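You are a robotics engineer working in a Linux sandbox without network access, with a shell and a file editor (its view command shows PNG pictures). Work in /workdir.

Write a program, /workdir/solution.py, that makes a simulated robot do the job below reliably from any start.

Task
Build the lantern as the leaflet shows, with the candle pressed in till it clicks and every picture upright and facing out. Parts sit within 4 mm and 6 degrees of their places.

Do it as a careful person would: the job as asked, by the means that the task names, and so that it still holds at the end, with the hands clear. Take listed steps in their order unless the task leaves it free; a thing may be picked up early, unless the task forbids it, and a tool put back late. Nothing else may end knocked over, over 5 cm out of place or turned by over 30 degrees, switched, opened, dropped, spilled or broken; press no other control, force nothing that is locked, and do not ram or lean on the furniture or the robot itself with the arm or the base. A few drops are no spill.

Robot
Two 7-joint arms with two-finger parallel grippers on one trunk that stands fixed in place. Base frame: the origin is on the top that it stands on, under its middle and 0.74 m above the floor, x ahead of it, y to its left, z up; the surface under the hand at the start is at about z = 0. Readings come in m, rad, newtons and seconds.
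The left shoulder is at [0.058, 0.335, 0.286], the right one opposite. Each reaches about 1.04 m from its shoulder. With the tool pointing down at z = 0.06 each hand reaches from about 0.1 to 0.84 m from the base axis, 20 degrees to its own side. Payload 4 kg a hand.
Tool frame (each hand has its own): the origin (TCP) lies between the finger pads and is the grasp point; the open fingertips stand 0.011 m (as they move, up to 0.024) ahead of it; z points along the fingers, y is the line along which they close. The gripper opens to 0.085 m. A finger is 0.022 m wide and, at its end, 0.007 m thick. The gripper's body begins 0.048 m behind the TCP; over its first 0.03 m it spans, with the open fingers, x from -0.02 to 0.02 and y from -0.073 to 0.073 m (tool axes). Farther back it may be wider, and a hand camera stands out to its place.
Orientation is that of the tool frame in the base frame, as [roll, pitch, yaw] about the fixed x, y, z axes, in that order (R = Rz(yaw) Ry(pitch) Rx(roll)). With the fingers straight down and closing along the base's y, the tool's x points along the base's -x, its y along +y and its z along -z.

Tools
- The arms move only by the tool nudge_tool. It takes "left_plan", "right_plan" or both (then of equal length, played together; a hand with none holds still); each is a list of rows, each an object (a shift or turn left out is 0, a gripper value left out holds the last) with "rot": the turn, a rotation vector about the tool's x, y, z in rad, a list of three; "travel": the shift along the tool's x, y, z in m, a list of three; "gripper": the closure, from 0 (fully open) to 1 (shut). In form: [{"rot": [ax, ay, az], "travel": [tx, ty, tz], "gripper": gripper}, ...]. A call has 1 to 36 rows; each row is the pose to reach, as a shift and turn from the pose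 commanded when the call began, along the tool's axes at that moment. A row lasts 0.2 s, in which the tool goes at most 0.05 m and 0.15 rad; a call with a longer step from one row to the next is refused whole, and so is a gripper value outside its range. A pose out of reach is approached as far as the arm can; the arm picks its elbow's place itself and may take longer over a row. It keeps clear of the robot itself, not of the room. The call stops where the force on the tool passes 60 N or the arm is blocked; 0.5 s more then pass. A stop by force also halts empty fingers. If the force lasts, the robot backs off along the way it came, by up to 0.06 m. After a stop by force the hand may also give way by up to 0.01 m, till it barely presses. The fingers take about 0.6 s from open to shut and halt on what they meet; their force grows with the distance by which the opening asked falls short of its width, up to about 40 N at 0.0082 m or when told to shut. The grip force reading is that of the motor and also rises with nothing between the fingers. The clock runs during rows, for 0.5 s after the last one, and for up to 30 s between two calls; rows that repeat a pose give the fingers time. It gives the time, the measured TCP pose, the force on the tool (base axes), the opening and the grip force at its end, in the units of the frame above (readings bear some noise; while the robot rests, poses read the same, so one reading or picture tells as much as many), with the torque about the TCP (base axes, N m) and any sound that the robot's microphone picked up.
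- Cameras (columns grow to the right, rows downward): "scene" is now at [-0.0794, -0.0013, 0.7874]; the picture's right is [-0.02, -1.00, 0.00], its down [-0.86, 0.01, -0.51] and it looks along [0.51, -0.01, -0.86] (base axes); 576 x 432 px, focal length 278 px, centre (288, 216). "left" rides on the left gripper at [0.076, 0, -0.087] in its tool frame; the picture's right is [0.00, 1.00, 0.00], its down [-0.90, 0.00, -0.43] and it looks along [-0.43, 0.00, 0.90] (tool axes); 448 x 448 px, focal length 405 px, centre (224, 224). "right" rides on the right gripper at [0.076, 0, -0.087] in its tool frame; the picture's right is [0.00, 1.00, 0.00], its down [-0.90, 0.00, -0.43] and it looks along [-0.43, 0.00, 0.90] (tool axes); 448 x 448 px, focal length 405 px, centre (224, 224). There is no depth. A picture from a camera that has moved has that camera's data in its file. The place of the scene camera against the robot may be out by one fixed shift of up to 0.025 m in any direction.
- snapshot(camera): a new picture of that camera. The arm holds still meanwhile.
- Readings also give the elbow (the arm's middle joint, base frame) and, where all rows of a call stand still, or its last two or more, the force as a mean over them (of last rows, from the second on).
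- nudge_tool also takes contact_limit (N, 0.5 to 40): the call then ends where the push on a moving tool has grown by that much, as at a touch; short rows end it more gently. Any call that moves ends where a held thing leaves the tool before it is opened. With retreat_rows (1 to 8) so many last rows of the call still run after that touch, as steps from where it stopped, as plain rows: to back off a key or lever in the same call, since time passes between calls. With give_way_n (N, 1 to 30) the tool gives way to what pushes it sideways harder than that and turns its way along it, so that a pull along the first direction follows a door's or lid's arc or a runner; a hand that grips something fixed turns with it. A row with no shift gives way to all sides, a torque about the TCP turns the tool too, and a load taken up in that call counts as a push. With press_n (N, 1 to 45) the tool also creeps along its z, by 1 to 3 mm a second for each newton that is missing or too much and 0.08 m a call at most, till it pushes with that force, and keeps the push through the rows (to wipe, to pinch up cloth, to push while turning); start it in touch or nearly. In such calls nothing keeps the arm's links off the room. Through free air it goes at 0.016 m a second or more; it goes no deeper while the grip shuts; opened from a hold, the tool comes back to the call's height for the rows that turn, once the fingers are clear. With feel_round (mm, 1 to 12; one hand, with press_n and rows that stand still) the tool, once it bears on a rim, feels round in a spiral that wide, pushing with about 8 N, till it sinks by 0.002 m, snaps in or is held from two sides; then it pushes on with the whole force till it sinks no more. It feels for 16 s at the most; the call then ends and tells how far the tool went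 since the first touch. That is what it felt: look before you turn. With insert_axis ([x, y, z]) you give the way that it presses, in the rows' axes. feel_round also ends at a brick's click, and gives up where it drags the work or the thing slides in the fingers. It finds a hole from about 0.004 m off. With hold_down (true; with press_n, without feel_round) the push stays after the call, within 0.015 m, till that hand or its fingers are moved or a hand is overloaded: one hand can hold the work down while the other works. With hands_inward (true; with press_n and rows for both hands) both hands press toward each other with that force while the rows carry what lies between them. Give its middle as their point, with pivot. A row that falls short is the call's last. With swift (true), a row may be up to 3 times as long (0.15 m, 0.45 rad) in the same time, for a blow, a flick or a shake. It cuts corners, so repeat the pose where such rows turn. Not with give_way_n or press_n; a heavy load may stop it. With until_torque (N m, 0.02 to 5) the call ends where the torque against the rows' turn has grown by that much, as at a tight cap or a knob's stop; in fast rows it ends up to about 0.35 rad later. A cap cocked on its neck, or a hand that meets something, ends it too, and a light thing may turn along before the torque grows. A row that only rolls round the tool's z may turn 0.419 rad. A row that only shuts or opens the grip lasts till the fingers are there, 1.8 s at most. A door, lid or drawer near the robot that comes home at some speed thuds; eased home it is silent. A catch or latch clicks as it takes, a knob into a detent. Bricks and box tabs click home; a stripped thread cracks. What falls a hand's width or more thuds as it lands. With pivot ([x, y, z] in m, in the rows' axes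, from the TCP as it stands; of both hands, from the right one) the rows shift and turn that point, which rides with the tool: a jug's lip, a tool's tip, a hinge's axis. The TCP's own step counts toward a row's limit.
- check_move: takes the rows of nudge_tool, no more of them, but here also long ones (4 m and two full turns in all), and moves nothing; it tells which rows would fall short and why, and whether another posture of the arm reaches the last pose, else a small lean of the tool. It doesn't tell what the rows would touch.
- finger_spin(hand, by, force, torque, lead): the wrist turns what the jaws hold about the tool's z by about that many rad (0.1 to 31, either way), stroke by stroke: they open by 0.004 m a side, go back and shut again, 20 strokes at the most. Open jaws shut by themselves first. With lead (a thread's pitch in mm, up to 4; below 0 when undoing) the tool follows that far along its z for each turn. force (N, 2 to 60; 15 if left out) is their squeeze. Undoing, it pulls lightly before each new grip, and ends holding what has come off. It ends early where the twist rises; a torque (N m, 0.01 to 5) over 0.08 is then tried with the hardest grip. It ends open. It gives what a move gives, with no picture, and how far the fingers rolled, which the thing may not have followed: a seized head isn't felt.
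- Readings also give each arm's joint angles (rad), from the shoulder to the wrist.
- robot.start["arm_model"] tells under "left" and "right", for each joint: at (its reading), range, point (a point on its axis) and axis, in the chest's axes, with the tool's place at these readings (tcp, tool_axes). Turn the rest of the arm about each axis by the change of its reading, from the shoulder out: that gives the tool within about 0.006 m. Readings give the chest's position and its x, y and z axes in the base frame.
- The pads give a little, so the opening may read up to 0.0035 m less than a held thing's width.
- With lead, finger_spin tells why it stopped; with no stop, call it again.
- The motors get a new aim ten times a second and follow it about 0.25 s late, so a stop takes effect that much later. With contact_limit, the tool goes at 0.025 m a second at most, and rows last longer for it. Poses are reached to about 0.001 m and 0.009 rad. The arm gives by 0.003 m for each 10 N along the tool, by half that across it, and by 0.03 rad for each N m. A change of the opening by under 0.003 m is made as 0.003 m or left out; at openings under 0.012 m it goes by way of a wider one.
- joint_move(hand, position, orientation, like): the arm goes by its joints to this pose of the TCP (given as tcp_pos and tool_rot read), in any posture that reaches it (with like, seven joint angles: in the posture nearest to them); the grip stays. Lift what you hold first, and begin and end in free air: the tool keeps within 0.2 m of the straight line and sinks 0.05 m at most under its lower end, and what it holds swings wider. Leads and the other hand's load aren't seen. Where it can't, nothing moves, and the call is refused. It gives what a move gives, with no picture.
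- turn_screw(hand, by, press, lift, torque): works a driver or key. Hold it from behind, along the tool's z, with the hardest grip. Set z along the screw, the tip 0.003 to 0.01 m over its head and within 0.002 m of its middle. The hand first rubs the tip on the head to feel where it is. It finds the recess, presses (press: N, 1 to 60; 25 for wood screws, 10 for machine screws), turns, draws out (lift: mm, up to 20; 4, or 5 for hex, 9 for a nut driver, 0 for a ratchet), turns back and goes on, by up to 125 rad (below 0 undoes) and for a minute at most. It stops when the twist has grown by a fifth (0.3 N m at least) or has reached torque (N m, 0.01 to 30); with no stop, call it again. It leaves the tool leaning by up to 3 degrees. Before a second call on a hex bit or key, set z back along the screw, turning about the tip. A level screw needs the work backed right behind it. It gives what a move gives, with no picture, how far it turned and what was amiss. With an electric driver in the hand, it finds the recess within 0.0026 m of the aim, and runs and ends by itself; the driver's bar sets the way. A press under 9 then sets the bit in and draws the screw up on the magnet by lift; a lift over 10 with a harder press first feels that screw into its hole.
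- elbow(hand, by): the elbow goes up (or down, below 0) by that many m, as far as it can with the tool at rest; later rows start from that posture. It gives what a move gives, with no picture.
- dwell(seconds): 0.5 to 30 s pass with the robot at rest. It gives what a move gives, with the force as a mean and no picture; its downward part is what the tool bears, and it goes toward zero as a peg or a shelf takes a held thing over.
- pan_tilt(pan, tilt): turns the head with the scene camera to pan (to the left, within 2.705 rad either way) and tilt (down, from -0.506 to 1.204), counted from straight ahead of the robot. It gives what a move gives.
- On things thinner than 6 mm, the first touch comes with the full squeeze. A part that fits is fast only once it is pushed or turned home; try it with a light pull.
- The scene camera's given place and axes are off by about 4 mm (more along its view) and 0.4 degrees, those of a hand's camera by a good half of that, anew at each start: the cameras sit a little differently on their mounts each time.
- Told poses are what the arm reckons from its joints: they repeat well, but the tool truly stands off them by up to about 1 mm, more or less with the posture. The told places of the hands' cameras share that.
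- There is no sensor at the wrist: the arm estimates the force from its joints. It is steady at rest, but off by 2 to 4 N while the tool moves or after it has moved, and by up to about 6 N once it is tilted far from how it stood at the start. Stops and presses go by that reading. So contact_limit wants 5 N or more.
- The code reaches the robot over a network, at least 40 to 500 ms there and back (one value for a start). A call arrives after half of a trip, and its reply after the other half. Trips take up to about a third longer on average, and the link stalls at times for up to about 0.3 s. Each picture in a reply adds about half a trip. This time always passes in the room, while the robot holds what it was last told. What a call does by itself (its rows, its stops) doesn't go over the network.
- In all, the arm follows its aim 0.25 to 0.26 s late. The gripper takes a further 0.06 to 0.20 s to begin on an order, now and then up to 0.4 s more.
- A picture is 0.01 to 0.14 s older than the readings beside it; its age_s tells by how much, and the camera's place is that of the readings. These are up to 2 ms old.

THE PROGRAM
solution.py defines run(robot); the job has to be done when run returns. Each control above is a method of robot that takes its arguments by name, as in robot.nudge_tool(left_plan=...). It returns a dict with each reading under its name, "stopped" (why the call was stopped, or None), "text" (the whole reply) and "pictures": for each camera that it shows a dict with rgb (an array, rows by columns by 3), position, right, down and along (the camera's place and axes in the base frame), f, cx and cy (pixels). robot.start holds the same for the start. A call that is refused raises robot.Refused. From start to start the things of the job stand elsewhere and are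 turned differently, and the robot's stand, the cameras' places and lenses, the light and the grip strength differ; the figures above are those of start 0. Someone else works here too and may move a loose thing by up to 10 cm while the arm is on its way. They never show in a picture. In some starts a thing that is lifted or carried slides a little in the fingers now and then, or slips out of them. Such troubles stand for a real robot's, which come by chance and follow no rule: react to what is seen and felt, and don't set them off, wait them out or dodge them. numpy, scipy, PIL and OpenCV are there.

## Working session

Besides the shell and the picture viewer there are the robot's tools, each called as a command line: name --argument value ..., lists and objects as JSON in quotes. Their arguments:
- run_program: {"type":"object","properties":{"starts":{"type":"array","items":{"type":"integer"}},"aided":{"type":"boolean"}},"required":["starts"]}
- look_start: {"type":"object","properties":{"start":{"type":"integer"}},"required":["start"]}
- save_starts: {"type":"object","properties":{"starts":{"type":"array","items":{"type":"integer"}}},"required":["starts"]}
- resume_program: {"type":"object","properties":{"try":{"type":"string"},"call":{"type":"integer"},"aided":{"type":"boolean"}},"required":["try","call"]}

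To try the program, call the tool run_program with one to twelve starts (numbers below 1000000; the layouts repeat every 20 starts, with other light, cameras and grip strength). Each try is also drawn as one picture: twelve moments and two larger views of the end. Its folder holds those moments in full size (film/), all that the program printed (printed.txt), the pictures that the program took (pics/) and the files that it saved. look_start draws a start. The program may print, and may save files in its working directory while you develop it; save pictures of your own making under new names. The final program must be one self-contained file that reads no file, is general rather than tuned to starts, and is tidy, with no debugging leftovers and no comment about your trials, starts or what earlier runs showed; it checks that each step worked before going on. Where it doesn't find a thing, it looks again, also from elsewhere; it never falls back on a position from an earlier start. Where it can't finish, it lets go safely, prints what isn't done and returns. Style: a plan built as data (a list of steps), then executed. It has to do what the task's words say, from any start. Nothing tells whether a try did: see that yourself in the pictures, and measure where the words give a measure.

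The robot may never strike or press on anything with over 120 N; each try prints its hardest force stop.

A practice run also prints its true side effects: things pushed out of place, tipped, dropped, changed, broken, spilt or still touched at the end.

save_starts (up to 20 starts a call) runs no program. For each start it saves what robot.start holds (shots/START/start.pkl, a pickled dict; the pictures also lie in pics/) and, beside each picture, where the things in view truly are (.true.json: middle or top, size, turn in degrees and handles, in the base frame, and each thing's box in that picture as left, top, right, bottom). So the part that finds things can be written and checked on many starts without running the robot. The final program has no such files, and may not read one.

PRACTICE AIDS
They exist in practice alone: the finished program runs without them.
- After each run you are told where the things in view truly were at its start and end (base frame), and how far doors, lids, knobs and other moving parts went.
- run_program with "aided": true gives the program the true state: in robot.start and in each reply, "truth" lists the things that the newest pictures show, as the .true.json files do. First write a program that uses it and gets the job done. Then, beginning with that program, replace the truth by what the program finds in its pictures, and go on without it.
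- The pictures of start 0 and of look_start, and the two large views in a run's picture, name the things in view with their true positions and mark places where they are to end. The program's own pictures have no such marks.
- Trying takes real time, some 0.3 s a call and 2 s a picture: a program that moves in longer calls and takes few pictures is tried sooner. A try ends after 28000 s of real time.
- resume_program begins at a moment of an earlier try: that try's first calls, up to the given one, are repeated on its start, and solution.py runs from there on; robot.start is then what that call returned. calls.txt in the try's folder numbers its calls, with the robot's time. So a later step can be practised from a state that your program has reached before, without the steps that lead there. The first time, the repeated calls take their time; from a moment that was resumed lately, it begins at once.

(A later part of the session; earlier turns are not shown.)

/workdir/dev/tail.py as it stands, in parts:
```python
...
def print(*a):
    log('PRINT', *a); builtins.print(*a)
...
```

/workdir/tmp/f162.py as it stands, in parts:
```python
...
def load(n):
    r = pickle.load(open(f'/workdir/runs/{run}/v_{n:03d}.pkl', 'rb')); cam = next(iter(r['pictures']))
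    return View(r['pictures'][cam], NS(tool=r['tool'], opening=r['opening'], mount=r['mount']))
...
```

```bash
cd /workdir && cat src/c_vision.py; cat dev/ed.py; cat dev/tail.py; cat dev/cfg.py dev/hook.py; cat tmp/j160.py
```

```text
# ---------------------------------------------------------------- seeing

class View:
    """One picture. With an arm, it takes that arm's camera correction and is partly hidden by its fingers."""

    def __init__(self, picture, arm=None):
        axes = np.array([picture[k] for k in ("right", "down", "along")]).T
        self.told = shift(*picture["position"]) @ turn(*rotvec(axes))
        self.arm = arm
        self.fingers = [fingers(arm.tool, arm.opening)] if arm else []
        self.f, self.centre = picture["f"], np.array([picture["cx"], picture["cy"]]) - 0.5
        rgb = cv2.GaussianBlur(np.asarray(picture["rgb"], np.float32), (0, 0), 0.8)
        self.size = np.array(rgb.shape[1::-1])
        self.contrast = rgb @ np.float32([[0.3, 1.5, 0], [0.4, -1.5, 0.7], [0.3, 0, -0.7]])
        log = np.log(rgb + 8)
        tone = np.array([log[..., 0] - log[..., 1], log[..., 2] - log[..., 1], log.mean(2)])
        board = tone[0] < np.percentile(tone[0], 2) + 0.12
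        red, blue, self.light = tone - np.median(tone[:, board], axis=1)[:, None, None]
        green = red < 0.1
        brown = ~green & (self.light < np.minimum(4 * red - 1.35, 0.35))
        glare = (red > 0.25) & (blue > -0.05) & (self.light < 0.45)
        self.colours = dict(green=green, brown=brown | glare, white=~green & ~brown & (red - blue < 0.28))

    @property
    def camera(self):
        return self.told @ self.arm.mount if self.arm else self.told

    def pixels(self, seen):
        """The pixels of points given in the camera's frame."""
        return self.f * seen[..., :2] / np.maximum(seen[..., 2:], 1e-3) + self.centre

    def project(self, points):
        return self.pixels(apply(inv(self.camera), points))

    def ground(self, pixels, height):
        """Where the sight lines through the pixels meet a level plane."""
        rays = np.c_[(pixels - self.centre) / self.f, np.ones(len(pixels))] @ self.camera[:3, :3].T
        return self.camera[:3, 3] + rays * (height - self.camera[2, 3]) / rays[:, 2:]

    def read(self, image, points):
        """The values of an image at the points' pixels; outside it, those of its rim."""
        at = np.clip(self.project(points) + 0.5, 0, self.size - 1).astype(int)
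        return image[at[..., 1], at[..., 0]]

    def cover(self, things):
        """The pixels that the things may take up."""
        mask = np.zeros(self.light.shape, np.uint8)
        for thing in things:
            for corners in thing.shape.corners:
                seen = apply(inv(self.camera) @ thing.pose, corners)
                if seen[:, 2].max() > 0.01:
                    outline = self.pixels(seen[seen[:, 2] > 0.01]).clip(-4000, 4000)
                    cv2.fillConvexPoly(mask, cv2.convexHull(np.int32(outline.round())), 1)
        return cv2.dilate(mask, np.ones((7, 7), np.uint8)) > 0

    def stray_edges(self, things):
        """The pixels close to edges that the things do not account for."""
        contrast = cv2.morphologyEx(self.light, cv2.MORPH_GRADIENT, np.ones((5, 5), np.uint8))
        known = np.zeros(self.light.shape, np.uint8)
        columns, rows = np.int32(self.project(self.samples(things, [])[0]).round()).T
        known[rows, columns] = 1
        return (contrast > 0.25) & (cv2.dilate(known, np.ones((9, 9), np.uint8)) == 0)

    def evidence(self, colour, others):
        """1 where something new has that colour, -1 where nothing has, 0 where that can't be told."""
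        alike = [thing for thing in others if thing.colour == colour]
        image = np.where(self.colours[colour], 1.0, np.where(self.cover(others), 0.0, -1.0))
        image[self.cover(alike)] = 0
        smooth = [thing for thing in alike if thing.shape in (BASE, ROOF)]
        if smooth:
            image[self.cover(smooth) & self.stray_edges(others) & self.colours[colour]] = 1
        image[self.cover(self.fingers + [thing for thing in alike if thing not in smooth])] = 0
        image = cv2.GaussianBlur(np.float32(image), (0, 0), 1.0)
        image[[0, -1]] = image[:, [0, -1]] = 0
        return image

    def free(self, points, others):
        """Which points lie in the picture and behind none of the others."""
        at = self.project(points)
        free = (at > 4).all(1) & (at < self.size - 5).all(1)
        for other in self.fingers + list(others):
            local = inv(other.pose)
            free[free] = ~other.shape.hides(apply(local, self.camera[:3, 3]), apply(local, points[free]))
        return free

    def samples(self, things, others):
        """The points and runs of the things' edges that this picture should show."""
        points, runs = [], []
        for thing in things:
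            shape = thing.shape
            sight = (inv(thing.pose) @ self.camera)[:3, 3] - shape.points
            outline = (sight * shape.left).sum(1) * (sight * shape.right).sum(1) < 0
            points.append(apply(thing.pose, shape.points[outline]))
            runs.append(shape.runs[outline] @ thing.pose[:3, :3].T)
        points, runs = np.vstack(points), np.vstack(runs)
        free = self.free(points, [*things, *others])
        return points[free], runs[free]

    def match(self, points, runs, M, reach):
        """Find the picture's edge beside each sample; M takes the samples into the camera's frame."""
        at = self.pixels(apply(M, points))
        run = self.pixels(apply(M, points + runs)) - at
        length = norm(run) + 1e-9
        across = run[:, ::-1] * [1, -1] / length[:, None]
        steps = np.arange(-reach - 1, reach + 1.1, 0.5)
        tracks = [np.float32((at + s * run)[:, None] + steps[:, None] * across[:, None]) for s in (-0.3, 0.0, 0.3)]
        profile = np.mean([cv2.remap(self.contrast, track, None, cv2.INTER_CUBIC, borderMode=cv2.BORDER_REPLICATE)
                           for track in tracks], axis=0)
        slope = norm(profile[:, 2:] - profile[:, :-2])
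        before, here, after, steps = slope[:, :-2], slope[:, 1:-1], slope[:, 2:], steps[2:-2]
        merit = np.sqrt(here) * ((here >= before) & (here > after)) * np.exp(-(steps / reach) ** 2)
        best = np.arange(len(at)), merit.argmax(1)
        before, here, after = before[best], here[best], after[best]
        offset = steps[best[1]] + 0.25 * (after - before) / np.maximum(2 * here - before - after, 1e-6)
        length = np.minimum(length, 4.0) / 4
        weight = (merit[best] > 0) * np.clip((here - 2) / 6, 0, 1) * length
        return at + np.clip(offset, -reach, reach)[:, None] * across, across, weight, length


def adjust(things, views, others, to_camera, spread, reaches):
    """Find the numbers x, expected within spread, that lay the things' edges on those of the pictures.

    to_camera(x, view) takes the things into that camera's frame. Also gives the share of edges found.
    """
    spread = np.array(spread, float)
    x = np.zeros(len(spread))
    used = [(view, *view.samples(things, others)) for view in views]
    used = [entry for entry in used if len(entry[1]) >= 20]
    if not used:
        return x, 0.0
    for reach in reaches:
        found = [view.match(points, runs, to_camera(x * spread, view), reach) for view, points, runs in used]
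        target, across, weight, length = map(np.concatenate, zip(*found))

        def miss(x):
            at = [view.pixels(apply(to_camera(x * spread, view), points)) for view, points, _ in used]
            return ((np.vstack(at) - target) * across).sum(1)

        error = miss(x)
        slopes = np.stack([miss(x + 0.01 * unit) - error for unit in np.eye(len(x))], 1) / 0.01
        step = np.zeros(len(x))
        for scale in np.geomspace(reach / 2, 0.5 + reach / 10, 6):
            trust = weight / (1 + ((error + slopes @ step) / scale) ** 2)
            step = -np.linalg.solve(slopes.T * trust @ slopes + np.eye(len(x)), slopes.T @ (trust * error) + x)
        x += step
    return x * spread, float(weight @ np.exp(-miss(x) ** 2) / length.sum())


def fit(things, views, others, frame, spread, reaches=(5, 3, 2, 2)):
    """The move that lays the things, as one body, on the pictures, and the share of their edges found.

    spread holds the doubt in shift along and turn about the axes of frame.
    """
    back = inv(frame)
    x, share = adjust(things, views, others, lambda x, view: inv(view.camera) @ frame @ twist(x) @ back,
                      spread, reaches)
    return frame @ twist(x) @ back, share


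def grid(centre, radius, depth=0.0):
    """Points 5 mm apart round a centre, that far to the sides and that far up and down."""
    axes = [np.arange(-half, half + MM, 0.005) for half in (radius, radius, depth)]
    return centre + np.stack(np.meshgrid(*axes), -1).reshape(-1, 3)


@lru_cache(maxsize=None)
def probes(shape):
    """Points just inside a shape's surface, and points just outside it."""
    rng = np.random.default_rng(0)
    points = rng.uniform(shape.skin.min(0) - 7 * MM, shape.skin.max(0) + 7 * MM, (20000, 3))
    distance = shape.distance(points)
    return points[(distance < 0) & (distance > -4 * MM)][:100], points[(distance > 3 * MM) & (distance < 7 * MM)][:100]


def search(kind, views, others, spots, standing):
    """Likely poses of a part with its middle near one of the spots, best first, by its colour in the pictures."""
    rng = np.random.default_rng(0)
    shape = kind.shape
    maps = [(view, view.evidence(kind.colour, others)) for view in views]

    def merit(R, t):
        inside, outside = (points @ R.as_matrix().transpose(0, 2, 1) + t[:, None]
                           for points in np.subtract(probes(shape), shape.middle))
        total = sum(view.read(image, inside).mean(1) - 0.5 * view.read(image, outside).clip(0).mean(1)
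                    for view, image in maps)
        return total - len(maps) * np.maximum(0, -inside[..., 2].min(1)) / 0.01

    if standing:
        spots = spots * [1, 1, 0] + [0, 0, BOARD_TOP + shape.middle[2]]
    votes = np.array([view.read(cv2.dilate(image, np.ones((5, 5))), spots) for view, image in maps])
    spots = spots[(votes.min(0) > -0.5) & ((votes > 0.5).sum(0) >= min(2, len(maps)))]
    if not len(spots):
        return []
    count = min(40000, 60 * len(spots))
    t = spots[rng.integers(len(spots), size=count)]
    R = Rotation.from_rotvec(rng.uniform(-PI, PI, (count, 1)) * [0, 0, 1])
    if not standing:
        tips = np.where(rng.random((count, 1)) < 0.5, rng.choice(QUARTERS, (count, 1)), rng.uniform(0, PI, (count, 1)))
        spins = np.where(rng.random((count, 1)) < 0.6, 0.0, rng.uniform(-PI, PI, (count, 1)))
        R = R * Rotation.from_rotvec(tips * [0, 1, 0]) * Rotation.from_rotvec(spins * [0, 0, 1])
    scores = np.concatenate([merit(R[i:i + 2000], t[i:i + 2000]) for i in range(0, count, 2000)])
    chosen = []
    for i in np.argsort(-scores)[:5000]:
        if len(chosen) < 60 and (norm(t[chosen] - t[i]) < 0.03).sum() < (3 if standing else 12):
            chosen.append(i)
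    R, t, scores = R[chosen], t[chosen], scores[chosen]
    free = np.array([[1, 1, 0], [0, 0, 1]]) if standing else np.ones((2, 3))
    for size in np.geomspace(0.006, 0.0004, 150):
        moves = rng.normal(0, size, (2, len(t), 3)) * free[:, None] * (rng.random((2, len(t), 3)) < 0.5)
        R2, t2 = Rotation.from_rotvec(moves[1] * 30) * R, t + moves[0]
        scores2 = merit(R2, t2)
        better = scores2 > scores
        R = Rotation.from_quat(np.where(better[:, None], R2.as_quat(), R.as_quat()))
        t, scores = np.where(better[:, None], t2, t), np.maximum(scores, scores2)
    return [shift(*t[i]) @ turn(*R[int(i)].as_rotvec()) @ shift(*-shape.middle)
            for i in np.argsort(-scores) if scores[i] > 0.15]


def shows_holes(pose, view):
    """Whether a view shows the four dark post holes of a base at that pose."""
    holes = np.array([[x, y, 26] for x in (-HOLE, HOLE) for y in (-HOLE, HOLE)]) * MM
    dark = view.read(cv2.erode(view.light, np.ones((7, 7))), apply(pose, holes))
    return np.median(view.read(view.light, apply(pose, holes * [0.65, 0.65, 1])) - dark) > 0.6


def motif_score(pose, view, others):
    """How well a view shows the motif, upright, on the x face of a panel at that pose: up to 1."""
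    eye = (inv(pose) @ view.camera)[:3, 3] - PANEL.middle
    y, z = np.mgrid[-31:32:2, 15:80:2].reshape(2, -1)
    points = apply(pose, np.c_[np.full(len(y), 1.5), y, z] * MM)
    free = view.free(points, others)
    if eye[0] < 0.15 * norm(eye) or free.mean() < 0.4:
        return 0.0
    y, z = y[free], z[free]
    shading = np.linalg.qr(np.c_[y ** 0, y, z, z * z, z ** 3])[0]
    inks = [MOTIF[z + dz, y + dy + 40] for dy in (-2, 0, 2) for dz in (-3, 0, 3)]
    seen, *inks = (v - shading @ (shading.T @ v) for v in (-view.read(view.light, points[free]), *inks))
    return max(seen @ ink / norm(ink) for ink in inks) / np.hypot(norm(seen), 0.02 * np.sqrt(len(y)))


def read_picture(pose, views, others, least=0.52):
    """A panel's pose with its picture upright on its x face, or None if the picture isn't seen."""
    ways = [pose @ flip @ turn(z=a) for flip in (np.eye(4), shift(z=0.088) @ turn(x=PI)) for a in (0, PI)]
    scores = [max((motif_score(way, view, others) for view in views), default=0.0) for way in ways]
    return ways[np.argmax(scores)] if max(scores) > least else None
A, M, V, R, J, T = 'src/a_geom.py', 'src/b_models.py', 'src/c_vision.py', 'src/d_arm.py', 'src/e_job.py', 'dev/tail.py'
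def sub(f, a, b):
    s = open(f).read(); assert s.count(a) == 1, (s.count(a), a); open(f, 'w').write(s.replace(a, b))
def swap(f, start, end, new):
    """replace from start (inclusive) up to end (exclusive)"""
    s = open(f).read(); assert s.count(start) == 1, (s.count(start), start); i = s.index(start); j = s.index(end, i + 1) if end else len(s)
    open(f, 'w').write(s[:i] + new + s[j:])


# ======== dev only ========
import builtins, pickle, time, traceback, sys
from PIL import Image
np.set_printoptions(precision=4, suppress=True, linewidth=200)
_S = dict(n=0, t0=time.time(), truth=[], link=None)
def log(*a):
    with open('log.txt', 'a') as f: builtins.print(f"{_S['link'].readings['time_s'] if _S['link'] else 0:6.1f}", *a, file=f)
def print(*a):
    log('PRINT', *a); builtins.print(*a)
def mm(v): return np.round(np.array(v) * 1000, 1)
def desc(T): return f"{mm(T[:3, 3])} r{np.round(rotvec(T), 3)}"
_call = Link.call
def call(self, control, *a, **k):
    _S['link'] = self
    try: r = _call(self, control, *a, **k)
    except Mishap as m:
        log('    REFUSED', str(m)[:250], k.get('position', '')); raise
    _S['reply'] = r
    short = [l for l in r['text'].splitlines() if 'short' in l or 'reach' in l]
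    if short: log('    SHORT', short[0][:250])
    for l in r['text'].splitlines():
        if 'leant' in l or ('hardest press' in l and l != _S.get('hard')):
            log('    LEANT', control, l, r.get('left_joint angles'), r.get('left_tcp_pos'), r.get('right_tcp_pos'))
            if 'hardest' in l: _S['hard'] = l; builtins.print('LEANT', l)
    heard = [l for l in r['text'].splitlines() if l.startswith('heard')]
    if r['stopped'] or heard: log('   ', control, str(r['stopped'])[:110], heard)
    return r
Link.call = call
_look = Arm.look
def look(self):
    v = _look(self); _S['n'] += 1; r = dict(_S['reply'])
    v.name = f"{_S['n']:03d}"; v.truth = r.get('truth', [])
    r.update(tool=self.tool, opening=self.opening, mount=self.mount, why=sys._getframe(1).f_code.co_name)
    b = _S.get('b')
    if b: r['things'] = [(next((k for k, x in KINDS.items() if x.shape is t.shape), 'fix'), t.pose) for t in b.things()]
    pickle.dump(r, open(f'v_{v.name}.pkl', 'wb')); _S['view'] = v
    return v
Arm.look = look
def tr(name, near):
    c = [o for o in getattr(_S.get('view'), 'truth', []) if name in o['name']]
    if not c: return ''
    o = min(c, key=lambda o: norm(np.array(o['centre']) - near))
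    return f"| true-est {mm(np.array(o['centre']) - near)} tilt {o['tilt']} yaw {o['yaw']}"
_fit = fit
def fit(things, views, others, frame, spread, reaches=(5, 3, 2, 2)):
    move, share = _fit(things, views, others, frame, spread, reaches)
    _S.setdefault('shares', []).append(round(share, 2)); _S.setdefault('tilts', []).append(round(float(norm(rotvec(move)[:2])), 3))
    return move, share
def wrapm(name, after):
    f = getattr(Builder, name)
    def g(self, *a, **k):
        _S['b'] = self; _S['shares'] = _S['shares'] if name == 'reach_in' else []
        pre = dict(base=self.base.pose.copy() if self.base else None, grasp=a[0].grasp if a and isinstance(a[0], Arm) else None, t=time.time())
        r = f(self, *a, **k)
        after(self, r, pre, *a)
        return r
    setattr(Builder, name, g)
vn = lambda: getattr(_S.get('view'), 'name', '')
wrapm('calibrate', lambda b, r, p, arm: log('calib', arm.name, desc(arm.mount), 'base', desc(b.base.pose), tr('base', b.base.middle)))
wrapm('survey', lambda b, r, p: [log('board', desc(b.board.pose))] + [log('part', x.kind.name, desc(x.pose), 'lost' * x.lost, 'unread' * (not x.oriented)) for x in b.loose])
wrapm('follow_base', lambda b, r, p, *a: log('   base', vn(), _S['shares'], mm(b.base.pose[:2, 3] - p['base'][:2, 3]), round(rotvec(b.base.pose)[2], 4), tr('base', b.base.middle)))
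wrapm('measure_grasp', lambda b, r, p, arm, v: log('   grasp', vn(), max(_S['shares'], default=0), 'foot', mm(arm.grasp[:3, 3]), 'd', mm((arm.grasp - p['grasp'])[:3, 3]), mm(rotvec(arm.grasp @ inv(p['grasp']))), tr(arm.held.kind.name, arm.held.middle)))
wrapm('take', lambda b, r, p, part, arm, grip: log('take', part.kind.name, arm.name, vn(), max(_S['shares']), 'head', round(heading(arm.tool), 2), 'lean', round(lean(arm.tool), 2), 'glean', round(lean(grip.pose), 2), 'w', arm.opening, b.link.readings[arm.name + '_grasp_force'], desc(part.pose), tr(part.kind.name, part.middle)))
wrapm('set_in', lambda b, r, p, part, arm, seat: log('set', part.kind.name, 'head', round(heading(arm.tool), 2), 'off', mm((part.pose - b.base.pose @ seat)[:3, 3]), 'F', b.link.readings[arm.name + '_wrist_force']))
wrapm('height_over_seat', lambda b, r, p, part, *a: log('seat', part.kind.name, vn(), _S['shares'][1:4], None if r is None else mm(r), tr(part.kind.name, part.middle)))
wrapm('find_again', lambda b, r, p, part: log('found', part.kind.name, vn(), max(_S['shares']), desc(part.pose), 'mid', mm(part.middle), 'up', np.round(part.pose[:3, 2], 2), 'x', np.round(part.pose[:3, 0], 2), part.oriented, tr(part.kind.name, part.middle), round(time.time() - p['t'])))
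_ltm = motif_score
def motif_score(*a):
    r = _ltm(*a); _S.setdefault('motif', []).append(round(float(r), 2)); return r
_rp = read_picture
def read_picture(*a):
    _S['motif'] = []; r = _rp(*a)
    log('   motif', np.array(_S['motif']).reshape(4, -1).max(1, initial=0)); return r
wrapm('is_framed', lambda b, r, p, *a: log('   framed', r, _S['shares'], _S['tilts'][-2:]))
wrapm('press', lambda b, r, p, part, *a: log('PRESSED', part.kind.name))
wrapm('put_down', lambda b, r, p, *a: log('PUT DOWN'))
wrapm('dislodge', lambda b, r, p, part: log('DISLODGED', [(mm(a), mm(w)) for a, w in part.pushes[-1:]], [(mm(x.tool[:3, 3]), round(lean(x.tool), 2), round(heading(x.tool), 2)) for x in b.arms if norm((x.tool - x.home)[:3, 3]) > 0.03], round(time.time() - p['t'])))
wrapm('reach_in', lambda b, r, p, arm, part, tool, o: (not r or abs((inv(tool) @ arm.aim)[1, 3]) > 0.001) and log('REACH', r, mm((inv(tool) @ arm.tool)[:3, 3])))
wrapm('choose', lambda b, r, p, part, step: r and (r.grip.cost or r.seat is None) and log('choose', r.arm.name, 'pass' * (r.seat is None), 'cost', round(r.grip.cost, 2), desc(r.grip.pose), 'w', r.grip.width, round(time.time() - p['t'])))
_polish = polish
def polish(kind, pose, views, others):
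    s, P = _polish(kind, pose, views, others); log('   polish', vn(), len(views), round(s, 2), desc(inv(pose) @ P)); return s, P
wrapm('find_lantern', lambda b, r, p, *a: log('LANTERN FOUND', desc(b.base.pose)))
_run = run
def run(robot):
    try: _run(robot)
    except Exception:
        log(traceback.format_exc()[-(60 if 'TimeoutError' in traceback.format_exc() else 1500):]); builtins.print(traceback.format_exc()[-90:])
    log('real', round(time.time() - _S['t0']))
SEED = 11
STEPS = 9
DROPS = dict(candle=0.0, post=0.0, panel=0.85, roof=0.0)

# ======== dev only: forced drops ========
_rng = None
_carry = Builder.carry
def carry(self, arm, goal):
    global _rng
    if _rng is None: _rng = np.random.default_rng(int(self.link.robot.start['pictures']['scene']['rgb'].sum()) + SEED)
    part = arm.held; name = part.kind.name
    if sys._getframe(1).f_code.co_name == 'set_in' and not getattr(part, 'dropped', False) and _rng.random() < DROPS.get(name, 0):
        part.dropped = True; _S['drop'] = _rng.uniform(0.0, 1.05)
    return _carry(self, arm, goal)
Builder.carry = carry
_glide = Arm.glide
def glide(self, goal, step=0.03):
    if _S.get('drop') is not None and self.held and norm((goal - self.aim)[:2, 3]) > 0.02:
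        poses = self.route(self.aim, goal, step); k = int(_S['drop'] * len(poses)); _S['drop'] = None
        poses = (poses + [poses[-1]] * 4)[:k + 2]
        rows = [{"travel": m[:3, 3].tolist(), "rot": rotvec(m).tolist()} for m in (inv(self.aim) @ T for T in poses)]
        rows[k]['gripper'] = float(1 - min((self.opening + 0.007) / 0.085, 1))
        self.link.call('nudge_tool', **{self.name + '_plan': rows[:36]}); self.aim = self.tool
        self.link.call('dwell', seconds=0.5)
        self.set_opening(0.0)
        log('DROP', self.held.kind.name, 'row', k, 'at', mm(self.tool[:3, 3]), self.opening)
        self.check_hold()
    return _glide(self, goal, step)
Arm.glide = glide
ATTEMPTS = 9
_perform = Builder.perform
def perform(self, step):
    if PLAN.index(step) >= STEPS: raise Stuck('test ends')
    log('STEP', step.name); _S['tstep'] = time.time()
    _perform(self, step)
Builder.perform = perform
_call2 = Link.call
def call2(self, control, *a, **k):
    if time.time() - _S.get('tstep', _S['t0']) > 1700: raise TimeoutError('step too long')
    return _call2(self, control, *a, **k)
Link.call = call2
exec(open('/workdir/dev/situ.py').read().split("if __name__ == '__main__':\n  for run")[0])
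run = '041_start160'
b, L = situation(run, '058'); arm = b.arms[1]; prev = None
for n in ('060', '061', '062'):
    r = pickle.load(open(f'/workdir/runs/{run}/v_{n}.pkl', 'rb'))
    T = r['tool']; print(n, r['why'], 'pos', T[:3, 3], 'lean', round(lean(T), 2), 'head', round(heading(T), 2), 'z', T[:3, 2])
    print('   plan', arm.posture(T), arm.swing(T))
    if prev is not None:
        for P in arm.route(prev, T, 0.04): print('      ', arm.posture(P), np.array(arm.swing(P)))
    prev = T
print(arm.limits.T)
```

```bash
cd /workdir && python tmp/j160.py; sed -n 236,262p runs/041_start160/calls.txt | cut -c1-220; cat dev/situ.py; cat dev/plan.py
```

```text
060 look_from pos [ 0.275 -0.07   0.294] lean 0.96 head 0.18 z [ 0.469 -0.672 -0.573]
   plan [ 1.218 -0.012  0.     2.426  2.362  0.3   -0.531] (np.float64(1.2224682948490926), np.float64(1.7426083637295227))
061 look_from pos [ 0.301 -0.081  0.329] lean 0.96 head 1.75 z [ 0.466 -0.673 -0.575]
   plan [ 1.121 -0.044 -0.     2.299  2.055  0.143 -1.719] (np.float64(1.1247704721948768), np.float64(0.2707017876600837))
       [ 1.21  -0.016  0.     2.416  2.351  0.287 -0.633] [1.214 1.63 ]
       [ 1.202 -0.019  0.     2.407  2.338  0.274 -0.735] [1.206 1.517]
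       [ 1.194 -0.022  0.     2.397  2.325  0.261 -0.836] [1.198 1.405]
       [ 1.187 -0.025  0.     2.387  2.309  0.248 -0.935] [1.19  1.292]
       [ 1.179 -0.028  0.     2.378  2.292  0.235 -1.033] [1.183 1.179]
       [ 1.171 -0.03   0.     2.368  2.274  0.223 -1.129] [1.175 1.066]
       [ 1.164 -0.033  0.     2.358  2.253  0.211 -1.223] [1.167 0.952]
       [ 1.156 -0.035 -0.     2.348  2.229  0.199 -1.315] [1.16  0.839]
       [ 1.149 -0.037 -0.     2.339  2.202  0.187 -1.403] [1.153 0.726]
       [ 1.142 -0.039 -0.     2.329  2.172  0.176 -1.489] [1.146 0.612]
       [ 1.135 -0.041 -0.     2.319  2.137  0.164 -1.57 ] [1.139 0.498]
       [ 1.128 -0.042 -0.     2.309  2.1    0.153 -1.648] [1.132 0.385]
       [ 1.121 -0.044 -0.     2.299  2.055  0.143 -1.719] [1.125 0.271]
062 look_from pos [ 0.326 -0.061  0.327] lean 0.96 head 2.8 z [ 0.471 -0.669 -0.575]
   plan [ 0.986 -0.05  -0.     2.317 -0.273 -0.086 -0.357] (np.float64(0.991728084205125), np.float64(-0.6474469247888361))
       [ 1.106 -0.045 -0.     2.302  2.108  0.134 -1.879] [1.11  0.168]
       [ 1.092 -0.046 -0.     2.303  2.163  0.126 -2.042] [1.096 0.066]
       [ 1.078 -0.047 -0.     2.306  2.226  0.118 -2.213] [ 1.081 -0.036]
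       [ 1.063 -0.048 -0.     2.308  2.306  0.111 -2.401] [ 1.066 -0.138]
       [ 1.048 -0.048 -0.     2.31   2.389  0.104 -2.591] [ 1.052 -0.24 ]
       [ 1.031 -0.049  0.     2.313 -0.634 -0.098  0.325] [ 1.037 -0.342]
       [ 1.017 -0.049  0.     2.314 -0.529 -0.093  0.113] [ 1.022 -0.444]
       [ 1.001 -0.05  -0.     2.316 -0.403 -0.089 -0.12 ] [ 1.007 -0.546]
       [ 0.986 -0.05  -0.     2.317 -0.273 -0.086 -0.357] [ 0.992 -0.647]
[[-3.054 -2.199 -3.054  0.035 -3.054 -2.042 -3.054]
 [ 3.054  2.199  3.054  2.531  3.054  2.042  3.054]]
236 590.2 s snapshot
237 591.8 s nudge_tool
238 594.4 s nudge_tool
239 596.1 s nudge_tool
240 597.6 s nudge_tool
241 600.8 s nudge_tool
242 604.8 s joint_move
243 606.6 s nudge_tool
244 615.3 s joint_move
245 616.4 s nudge_tool
246 616.9 s snapshot
247 620.7 s nudge_tool
248 621.1 s snapshot
249 624.3 s nudge_tool
250 624.8 s snapshot
251 628.4 s nudge_tool
252 633.8 s joint_move
253 635.8 s joint_move
254 637.8 s joint_move
255 639.8 s joint_move
256 641.9 s joint_move
257 644.1 s joint_move
258 646.4 s joint_move
259 648.9 s joint_move
260 651.1 s joint_move
261 653.3 s joint_move
262 655.4 s joint_move
import re, sys
exec(open('/workdir/dev/plan.py').read().split("if __name__")[0])
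def situation(run, n):
    d = f'/workdir/runs/{run}'; L = open(d + '/log.txt').read()
    r = pickle.load(open(f'{d}/v_{n}.pkl', 'rb'))
    s = int(run.split('start')[1]) % 20
    b = Builder(NS(start=pickle.load(open(f'/workdir/shots/{s}/start.pkl', 'rb'))))
    m = re.findall(r'board \[(.*?)\] r\[(.*?)\]', L)[-1]
    P = lambda a, c: shift(*np.array(a.split(), float) * MM) @ turn(*np.array(c.split(), float))
    b.note_board(P(*m)); b.P = P
    for k, T in r['things']:
        if k == 'base': b.base = Thing(BASE, T, 'brown')
        elif k != 'fix':
            K = KINDS[k]
            if norm((T - b.base.pose)[:2, 3]) < 0.07 and T[2, 2] > 0.999: b.built.append(Thing(K.shape, T, K.colour))
            else: b.loose.append(Part(K.shape, T, K.colour, K))
    ref = builder(s, *b.board.pose[:2, 3]); b.fixtures = ref.fixtures
    return b, L
def show(c, part):
    if not c: return 'NONE'
    T = part.pose @ c.grip.pose
    return f"{c.arm.name} {'PASS' if c.seat is None else 'direct'} lean {lean(T):.2f} head {heading(T):.1f} glean {lean(c.grip.pose):.2f} w {c.grip.width} cost {c.grip.cost:.2f} at {np.round(c.grip.pose[:3,3]*1000)}"
if __name__ == '__main__':
  for run in sys.argv[1:]:
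    L = open(f'/workdir/runs/{run}/log.txt').read(); last = None
    for kind, n, a, c, ori in re.findall(r'found (\w+) (\d+) \S+ \[(.*?)\] r\[(.*?)\] up .*? (True|False)', L):
        b, _ = situation(run, n); K = KINDS[kind]
        part = Part(K.shape, b.P(a, c), K.colour, K, oriented=ori == 'True')
        if last is not None and norm(last - part.middle) < 0.008: continue
        last = part.middle
        b.loose.append(part)
        step = next((s for s in PLAN if s.kind == kind and not any(norm((t.pose - b.base.pose @ s.seat)[:3, 3]) < 0.005 for t in b.built)))
        t = time.time(); ch = b.choose(part, step)
        print(run, n, kind, np.round(part.middle * 1000), 'up', np.round(part.pose[:3, 2], 2), ori, step.name, '->', show(ch, part), round(time.time() - t, 1), flush=True)
import glob, pickle, time
for f in sorted(glob.glob('/workdir/src/[a-e]_*.py')): exec(compile(open(f).read(), f, 'exec'))
from types import SimpleNamespace as NS
np.set_printoptions(precision=3, suppress=True, linewidth=200)
def builder(s, bx, by):
    b = Builder(NS(start=pickle.load(open(f'/workdir/shots/{s}/start.pkl', 'rb'))))
    b.note_board(shift(bx, by)); b.base = Thing(BASE, shift(bx - 0.01, by, 0.008), 'brown')
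    def add(name, x, y, T=np.eye(4)):
        k = KINDS[name]; p = shift(bx + x * MM, by + y * MM, 0.008)
        b.loose.append(Part(k.shape, p @ T, k.colour, k))
        if k.holder: b.fixtures.append(Thing(k.holder, p))
    add('roof', 70, 160); add('candle', -85, 140)
    for x in (-70, 50):
        for y in (265, 340): add('post', x, y)
    for x in (-80, 50):
        for y in (-160, -285): add('panel', x, y, turn(z=PI) @ turn(y=-0.035))
    return b
if __name__ == '__main__':
  for s, bx, by in ((0, .345, -.04), (1, .345, .01), (3, .345, -.14), (6, .345, -.09), (5, .295, -.04)):
    b = builder(s, bx, by); t = time.time(); out = []
    for step in PLAN:
        part = min((p for p in b.loose if p.kind.name == step.kind), key=lambda p: (p.lost, norm(p.middle - b.base.middle)))
        c = b.choose(part, step)
        out.append(f"{step.kind[:3]}({part.pose[0,3]:.2f},{part.pose[1,3]:.2f}) " + (f"{c.arm.name[0]} {lean(part.pose @ c.grip.pose):.2f} {heading(part.pose @ c.grip.pose):.1f}>{heading(b.base.pose @ c.seat @ c.grip.pose):.1f}" if c and c.seat is not None else 'PASS' if c else 'NONE'))
        b.loose.remove(part); b.built.append(Thing(part.shape, b.base.pose @ step.seat, part.colour))
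    print(bx, by, round(time.time() - t), ' | '.join(out))
```

```bash
cd /workdir && cat > tmp/j3.py <<'EOF'
import glob, pickle, sys, numpy as np
np.set_printoptions(precision=2, suppress=True, linewidth=200)
for d in sorted(glob.glob('runs/035_*') + glob.glob('runs/041_*')):
    J = {'left': [], 'right': []}
    for f in sorted(glob.glob(d + '/v_*.pkl')):
        r = pickle.load(open(f, 'rb'))
        for s in J: J[s].append(r[s + '_joint angles'])
    for s in J:
        a = np.array(J[s]); print(d, s, len(a), 'min', a.min(0), 'max', a.max(0), 'j3 90%', np.percentile(abs(a[:, 2]), 90).round(2))
EOF
python tmp/j3.py
```

```text
Traceback (most recent call last):
  File "/workdir/tmp/j3.py", line 7, in <module>
    for s in J: J[s].append(r[s + '_joint angles'])
                            ~^^^^^^^^^^^^^^^^^^^^^
KeyError: 'left_joint angles'
```

```bash
cd /workdir && python -c "
import pickle
r=pickle.load(open('runs/041_start160/v_060.pkl','rb')); print(r.keys()); print(r['text'])
s=pickle.load(open('shots/0/start.pkl','rb')); print(s.keys())"; grep -m3 LEANT runs/041_start160/log.txt
```

```text
dict_keys(['stopped', 'text', 'taken', 'truth', 'pictures', 'tool', 'opening', 'mount', 'why', 'things'])
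taken
dict_keys(['stopped', 'text', 'time_s', 'left_tcp_pos', 'left_tool_rot', 'left_wrist_force', 'left_ft_torque', 'left_grip_width', 'left_grasp_force', 'left_joint angles', 'left_elbow', 'right_tcp_pos', 'right_tool_rot', 'right_wrist_force', 'right_ft_torque', 'right_grip_width', 'right_grasp_force', 'right_joint angles', 'right_elbow', 'chest position', 'chest axes', 'head pan, tilt', 'pictures', 'arm_model'])
 633.8     LEANT joint_move the left forearm leant on something, up to 44 N [2.827, -0.949, 0.923, 2.405, 1.81, 1.253, -2.81] [0.3324, -0.0416, 0.3643] [0.3798, -0.1795, 0.2203]
 633.8     LEANT joint_move hardest press of base, trunk or arm so far: 38 N [2.827, -0.949, 0.923, 2.405, 1.81, 1.253, -2.81] [0.3324, -0.0416, 0.3643] [0.3798, -0.1795, 0.2203]
 635.8     LEANT joint_move the left forearm leant on something, up to 65 N [2.824, -0.942, 0.916, 2.398, 1.791, 1.243, -2.763] [0.3284, -0.0422, 0.3648] [0.3799, -0.1796, 0.2202]
```

```bash
cd /workdir && grep -n -B14 -A12 -m1 LEANT runs/041_start160/log.txt | cut -c1-330; cat dev/state.py | head -30; cat dev/resume.py; cat dev/mkstate.py
```

```text
87- 463.3 STEP left panel
88- 487.3 take panel right 051 0.76 head -1.57 lean 0.03 glean 0.0 w 0.0028 18.9 [ 264.4 -199.6    8.1] r[ 0.054 -0.001  3.139] | true-est [ 0.1 -0.4 -0.1] tilt 2 yaw -90.0
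89- 491.0    grasp 052 0 foot [ 0.3  0.  61.6] d [0. 0. 0.] [0. 0. 0.] | true-est [ 0.2 -0.8 -0.5] tilt 2 yaw -90.0
90- 497.3 DROP panel row 6 at [308.8 -75.8 213.6] 0.0
91- 497.3 PRINT left panel: the panel slipped out of the right hand.
92- 523.7    base 055 [0.73] [-0.3  0.8] 0.0014 | true-est [ 0.9 -0.7  0. ] tilt 0 yaw -90.0
93- 561.0    polish 058 3 0.79 [ 0.1 -0.9 -0.1] r[-0.002 -0.014 -0.012]
94- 561.0    polish 058 3 0.79 [-0. -0. -0.] r[ 0. -0. -0.]
95- 561.0    motif [0.   0.15 0.   0.84]
96- 561.0 found panel 058 0.79 [ 287.4 -158.9   30.2] r[ 0.445 -1.73   0.554] mid [ 252.5 -184.5   22.2] up [-0.79 -0.58 -0.18] x [-0.22 -0.    0.98] True | true-est [ 0.5  0.5 -0.2] tilt 100 yaw 125.0 62
97- 561.0 choose right pass cost 3.74 [13.  -0.  16.7] r[-1.927  0.     2.481] w 0.075 1
98- 596.1 take panel right 059 0.71 head -2.53 lean 0.15 glean 1.82 w 0.0748 17.8 [ 286.7 -159.1   29.6] r[ 0.446 -1.735  0.555] | true-est [1.2 0.8 0.6] tilt 100 yaw 125.0
99- 628.4     SHORT left hand out of reach, approached as far as the arm can: row 8 (row 8: joint 1, 7 at its end (1 is at the shoulder); short by 0.003 m and 0.07 rad)
100- 628.4    polish 062 3 0.72 [-0.4 -0.3  0.6] r[ 0.004  0.026 -0.014]
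101: 633.8     LEANT joint_move the left forearm leant on something, up to 44 N [2.827, -0.949, 0.923, 2.405, 1.81, 1.253, -2.81] [0.3324, -0.0416, 0.3643] [0.3798, -0.1795, 0.2203]
102- 633.8     LEANT joint_move hardest press of base, trunk or arm so far: 38 N [2.827, -0.949, 0.923, 2.405, 1.81, 1.253, -2.81] [0.3324, -0.0416, 0.3643] [0.3798, -0.1795, 0.2203]
103- 633.8     joint_move stopped (left hand): the arm was blocked; the commanded pose is now the measured one []
104- 633.8 PRINT left panel: the left arm was stopped: stopped (left hand): the arm was blocked; the commanded pose is now the measured one.
105- 635.8     LEANT joint_move the left forearm leant on something, up to 65 N [2.824, -0.942, 0.916, 2.398, 1.791, 1.243, -2.763] [0.3284, -0.0422, 0.3648] [0.3799, -0.1796, 0.2202]
106- 635.8     LEANT joint_move hardest press of base, trunk or arm so far: 64 N [2.824, -0.942, 0.916, 2.398, 1.791, 1.243, -2.763] [0.3284, -0.0422, 0.3648] [0.3799, -0.1796, 0.2202]
107- 635.8     joint_move stopped (left hand): the arm was blocked (forearm on something outside); the commanded pose is now the measure []
108- 635.8 PRINT While clearing the hands, the left arm was stopped: stopped (left hand): the arm was blocked (forearm on something outside); the commanded pose is now the measured one.
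109- 635.8 PRINT left panel: a hand is not free.
110- 637.8     LEANT joint_move the left forearm leant on something, up to 64 N [2.817, -0.929, 0.909, 2.395, 1.777, 1.234, -2.723] [0.3259, -0.042, 0.367] [0.3798, -0.1796, 0.2203]
111- 637.8     joint_move stopped (left hand): the arm was blocked (forearm on something outside); the commanded pose is now the measure []
112- 637.8 PRINT While clearing the hands, the left arm was stopped: stopped (left hand): the arm was blocked (forearm on something outside); the commanded pose is now the measured one.
113- 637.8 PRINT left panel: a hand is not free.

STATE = {'start': {'arm_model': {'left': {'at': [-2.24135, -0.80338, -1.25437, 1.56434, -0.77807, 1.79978, -2.25374], 'range': [[-3.05433, 3.05433], [-2.19911, 2.19911], [-3.05433, 3.05433], [0.03491, 2.53073], [-3.05433, 3.05433], [-2.04204, 2.04204], [-3.05433, 3.05433]], 'point': [[0.06, 0.33, -0.1283], [0.0558, 0.3267, 0.0], [0.1449, 0.2041, 0.1461], [0.2431, 0.0834, 0.2878], [0.3751, 0.2389, 0.3311], [0.4402, 0.3189, 0.3552], [0.4404, 0.3191, 0.1878]], 'axis': [[0.0, 0.0, -1.0], [-0.7835, -0.6214, 0.0], [0.4472, -0.5638, 0.6943], [-0.6538, 0.3236, 0.684], [0.6132, 0.7562, 0.2284], [-0.7768, 0.6297, 0.0008], [0.0002, 0.0016, -1.0]], 'slides': [False, False, False, False, False, False, False], 'tcp': [0.4404, 0.3193, 0.0457], 'tool_axes': [[-1.0, -0.0017, -0.0002], [-0.0017, 1.0, 0.0016], [0.0002, 0.0016, -1.0]]}, 'right': {'at': [0.15115, 0.4297, -0.54192, 1.55509, 0.23126, 1.22138, 2.40943], 'range': [[-3.05433, 3.05433], [-2.19911, 2.19911], [-3.05433, 3.05433], [0.03491, 2.53073], [-3.05433, 3.05433], [-2.04204, 2.04204], [-3.05433, 3.05433]], 'point': [[0.06, -0.33, -0.1283], [0.0608, -0.3353, 0.0], [0.1484, -0.3284, 0.1913], [0.2313, -0.3103, 0.3839], [0.3731, -0.1744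, 0.3139], [0.447, -0.1077, 0.2776], [0.4469, -0.1077, 0.1101]], 'axis': [[0.0, 0.0, 1.0], [-0.1506, 0.9886, 0.0], [-0.4119, -0.0628, -0.9091], [-0.5925, 0.7764, 0.2149], [-0.6987, -0.6281, 0.3426], [-0.6687, 0.7436, -0.0005], [-0.0002, 0.0006, 1.0]], 'slides': [False, False, False, False, False, False, False], 'tcp': [0.447, -0.1078, -0.0319], 'tool_axes': [[-1.0, -0.0003, -0.0002], [-0.0003, 1.0, -0.0006], [0.0002, -0.0006, -1.0]]}}, 'chest position': [0.0, -0.0, 0.2857], 'chest axes': [[1.0, 0.0004, 0.0], [-0.0004, 1.0, 0.0], [0.0, 0.0, 1.0]]}, 'mounts': {'right': [[0.9999895789170697, -0.004564710241759425, -7.401128512422614e-05, -0.00030973959476605955], [0.004564817776778432, 0.9999884191495931, 0.0015244688788466818, -0.0005230786038997105], [6.705166930609681e-05, -0.001524790840260088, 0.9999988352578052, 0.0034579710712325526], [0.0, 0.0, 0.0, 1.0]], 'left': [[0.9999993642740846, -0.0011119994932376382, -0.00018683830900789204, -0.004461470130082928], [0.0011122088167324535, 0.9999987498046334, 0.0011240020988412338, -0.0017686830755593579], [0.0001855881856592393, -0.0011242091874985453, 0.9999993508551533, 0.002301162024018858], [0.0, 0.0, 0.0, 1.0]]}, 'board': [[1.0, 0.0, 0.0, 0.345], [0.0, 1.0, 0.0, 0.01], [0.0, 0.0, 1.0, 0.0], [0.0, 0.0, 0.0, 1.0]], 'base': [[0.999999985340189, -0.00017122973394161238, 0.0, 0.33617138736967045], [0.00017122973394161238, 0.999999985340189, 0.0, 0.010710439232012214], [0.0, 0.0, 1.0, 0.008], [0.0, 0.0, 0.0, 1.0]], 'fix': [('post', [[-0.010377929471026198, 0.9999461478399196, 0.0, 0.39589436122317867], [-0.9999461478399196, -0.010377929471026198, 0.0, 0.35085903072539204], [0.0, 0.0, 1.0, 0.008], [0.0, 0.0, 0.0, 1.0]]), ('post', [[-0.004770155620886381, 0.9999886227429553, 0.0, 0.39611313359479866], [-0.9999886227429553, -0.004770155620886381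, 0.0, 0.27605600049282547], [0.0, 0.0, 1.0, 0.008], [0.0, 0.0, 0.0, 1.0]]), ('post', [[0.9999384414608284, 0.011095642788471954, 0.0, 0.27553572670640275], [-0.011095642788471954, 0.9999384414608284, 0.0, 0.3505291402252927], [0.0, 0.0, 1.0, 0.008], [0.0, 0.0, 0.0, 1.0]]), ('post', [[-0.999985206109852, -0.0054394449566839784, 0.0, 0.2756648949985912], [0.0054394449566839784, -0.999985206109852, 0.0, 0.27533556555763394], [0.0, 0.0, 0.9999999999999996, 0.008], [0.0, 0.0, 0.0, 1.0]]), ('panel', [[-0.9999985049896458, -0.0017291669882421208, 0.0, 0.2643678408334677], [0.0017291669882421208, -0.9999985049896458, 0.0, -0.15022169260689555], [0.0, 0.0, 1.0, 0.008], [0.0, 0.0, 0.0, 1.0]]), ('panel', [[-0.9999988754130515, -0.0014997241854076404, 0.0, 0.2643629612204206], [0.0014997241854076404, -0.9999988754130515, 0.0, -0.27525637858906177], [0.0, 0.0, 1.0, 0.008], [0.0, 0.0, 0.0, 1.0]]), ('panel', [[-0.9999989719366997, 0.0014339196433474013, 0.0, 0.3944121437659743], [-0.0014339196433474013, -0.9999989719366997, 0.0, -0.15025198003402723], [0.0, 0.0, 1.0, 0.008], [0.0, 0.0, 0.0, 1.0]]), ('panel', [[0.9999994049402313, -0.0010909258376118856, 0.0, 0.3944045482139816], [0.0010909258376118856, 0.9999994049402313, 0.0, -0.275318062184559], [0.0, 0.0, 1.0, 0.008], [0.0, 0.0, 0.0, 1.0]]), ('candle', [[-0.8044446683110674, -0.5940275882700202, 0.0, 0.26036482571895975], [0.5940275882700202, -0.8044446683110674, 0.0, 0.150575217447764], [0.0, 0.0, 1.0, 0.008], [0.0, 0.0, 0.0, 1.0]])], 'built': [('candle', [[0.999999985340189, -0.00017122973394161238, 0.0, 0.33617138736967045], [0.00017122973394161238, 0.999999985340189, 0.0, 0.010710439232012214], [0.0, 0.0, 1.0, 0.035], [0.0, 0.0, 0.0, 1.0]]), ('post', [[0.999999985340189, -0.00017122973394161238, 0.0, 0.29417857963420807], [0.00017122973394161238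, 0.999999985340189, 0.0, -0.03129675180110128], [0.0, 0.0, 1.0, 0.016], [0.0, 0.0, 0.0, 1.0]]), ('post', [[0.999999985340189, -0.00017122973394161238, 0.0, 0.3781785784027839], [0.00017122973394161238, 0.999999985340189, 0.0, -0.031282368503450175], [0.0, 0.0, 1.0, 0.016], [0.0, 0.0, 0.0, 1.0]]), ('post', [[0.999999985340189, -0.00017122973394161238, 0.0, 0.294164196336557], [0.00017122973394161238, 0.999999985340189, 0.0, 0.05270324696747461], [0.0, 0.0, 1.0, 0.016], [0.0, 0.0, 0.0, 1.0]]), ('post', [[0.999999985340189, -0.00017122973394161238, 0.0, 0.3781641951051328], [0.00017122973394161238, 0.999999985340189, 0.0, 0.0527176302651257], [0.0, 0.0, 1.0, 0.016], [0.0, 0.0, 0.0, 1.0]]), ('panel', [[0.999999985340189, -0.00017122973394161238, 0.0, 0.3781713867539584], [0.00017122973394161238, 0.999999985340189, 0.0, 0.010717630880837761], [0.0, 0.0, 1.0, 0.034], [0.0, 0.0, 0.0, 1.0]]), ('panel', [[-0.00017122973394155115, -0.999999985340189, 0.0, 0.3361641957208449], [0.999999985340189, -0.00017122973394155115, 0.0, 0.05271043861630015], [0.0, 0.0, 1.0, 0.034], [0.0, 0.0, 0.0, 1.0]]), ('panel', [[0.00017122973394167361, 0.999999985340189, 0.0, 0.336178579018496], [-0.999999985340189, 0.00017122973394167361, 0.0, -0.03128956015227573], [0.0, 0.0, 1.0, 0.034], [0.0, 0.0, 0.0, 1.0]])], 'loose': [('roof', [[0.0005811571163417018, -0.9999993035870792, 0.0010271717297505286, 0.41599022097165234], [0.9999940708511712, 0.0005776670459777348, -0.0033947847187682473, 0.17108106953181418], [0.0033941889913374707, 0.0010291385427942256, 0.9999937101576943, 0.007999466478514284], [0.0, 0.0, 0.0, 1.0]])], 'lost': ('panel', [[-0.22766017068226116, 0.9670316796390399, -0.11410774408172777, 0.24486881737057592], [0.008193613329662517, 0.1190832610384153, 0.992850462880015, -0.20104666571219293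], [0.9737061730242487, 0.22509755110830032, -0.03503399919390249, 0.020645096583480245], [0.0, 0.0, 0.0, 1.0]])}

def restore(robot):
    robot.start.update(STATE['start']); A = np.array
    b = Builder(robot); _S['b'] = b; _S['link'] = b.link
    for arm in b.arms: arm.mount = A(STATE['mounts'][arm.name])
    b.note_board(A(STATE['board'])); b.base = Thing(BASE, A(STATE['base']), 'brown')
    b.fixtures = [Thing(KINDS[k].holder, A(T)) for k, T in STATE['fix']]
    b.built = [Thing(KINDS[k].shape, A(T), KINDS[k].colour) for k, T in STATE['built']]
    b.loose = [Part(KINDS[k].shape, A(T), KINDS[k].colour, KINDS[k]) for k, T in STATE['loose']]
    k, T = STATE['lost']; part = Part(KINDS[k].shape, A(T), KINDS[k].colour, KINDS[k], lost=True); b.loose.append(part)
    step = next(s for s in PLAN if s.kind == k and not any(norm((t.pose - b.base.pose @ s.seat)[:3, 3]) < 0.005 for t in b.built))
    b.clear_hands()
    return b, part, step
def _run(robot):
    b, part, step = restore(robot)
    try: b.persist(step.name, lambda: b.place(part, step)); print('DONE', step.name)
    except Stuck as e: print(e)
ATTEMPTS = 8
# python dev/mkstate.py RUN VIEW KIND -> dev/state.py : the builder's knowledge at that view, one part of KIND lost
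exec(open('/workdir/dev/situ.py').read().split("if __name__ == '__main__':\n  for run")[0])
run, n, kind = sys.argv[1:4]
b, L = situation(run, n); s = int(run.split('start')[1]) % 20
start = pickle.load(open(f'/workdir/shots/{s}/start.pkl', 'rb'))
mounts = {m[0]: b.P(m[1], m[2]).tolist() for m in re.findall(r'calib (\w+) \[(.*?)\] r\[(.*?)\]', L)}
a, c = re.findall(r'found \w+ ' + n + r' \S+ \[(.*?)\] r\[(.*?)\]', L)[0]
nm = lambda t: next(k for k, x in KINDS.items() if x.shape is t.shape or x.holder is t.shape)
S = dict(start={k: start[k] for k in ('arm_model', 'chest position', 'chest axes')}, mounts=mounts, board=b.board.pose.tolist(), base=b.base.pose.tolist(),
         fix=[(nm(t), t.pose.tolist()) for t in b.fixtures], built=[(nm(t), t.pose.tolist()) for t in b.built], loose=[(nm(t), t.pose.tolist()) for t in b.loose], lost=(kind, b.P(a, c).tolist()))
open('/workdir/dev/state.py', 'w').write('\nSTATE = ' + repr(S).replace('array', 'np.array') + '\n')
print(len(b.built), len(b.loose))
```

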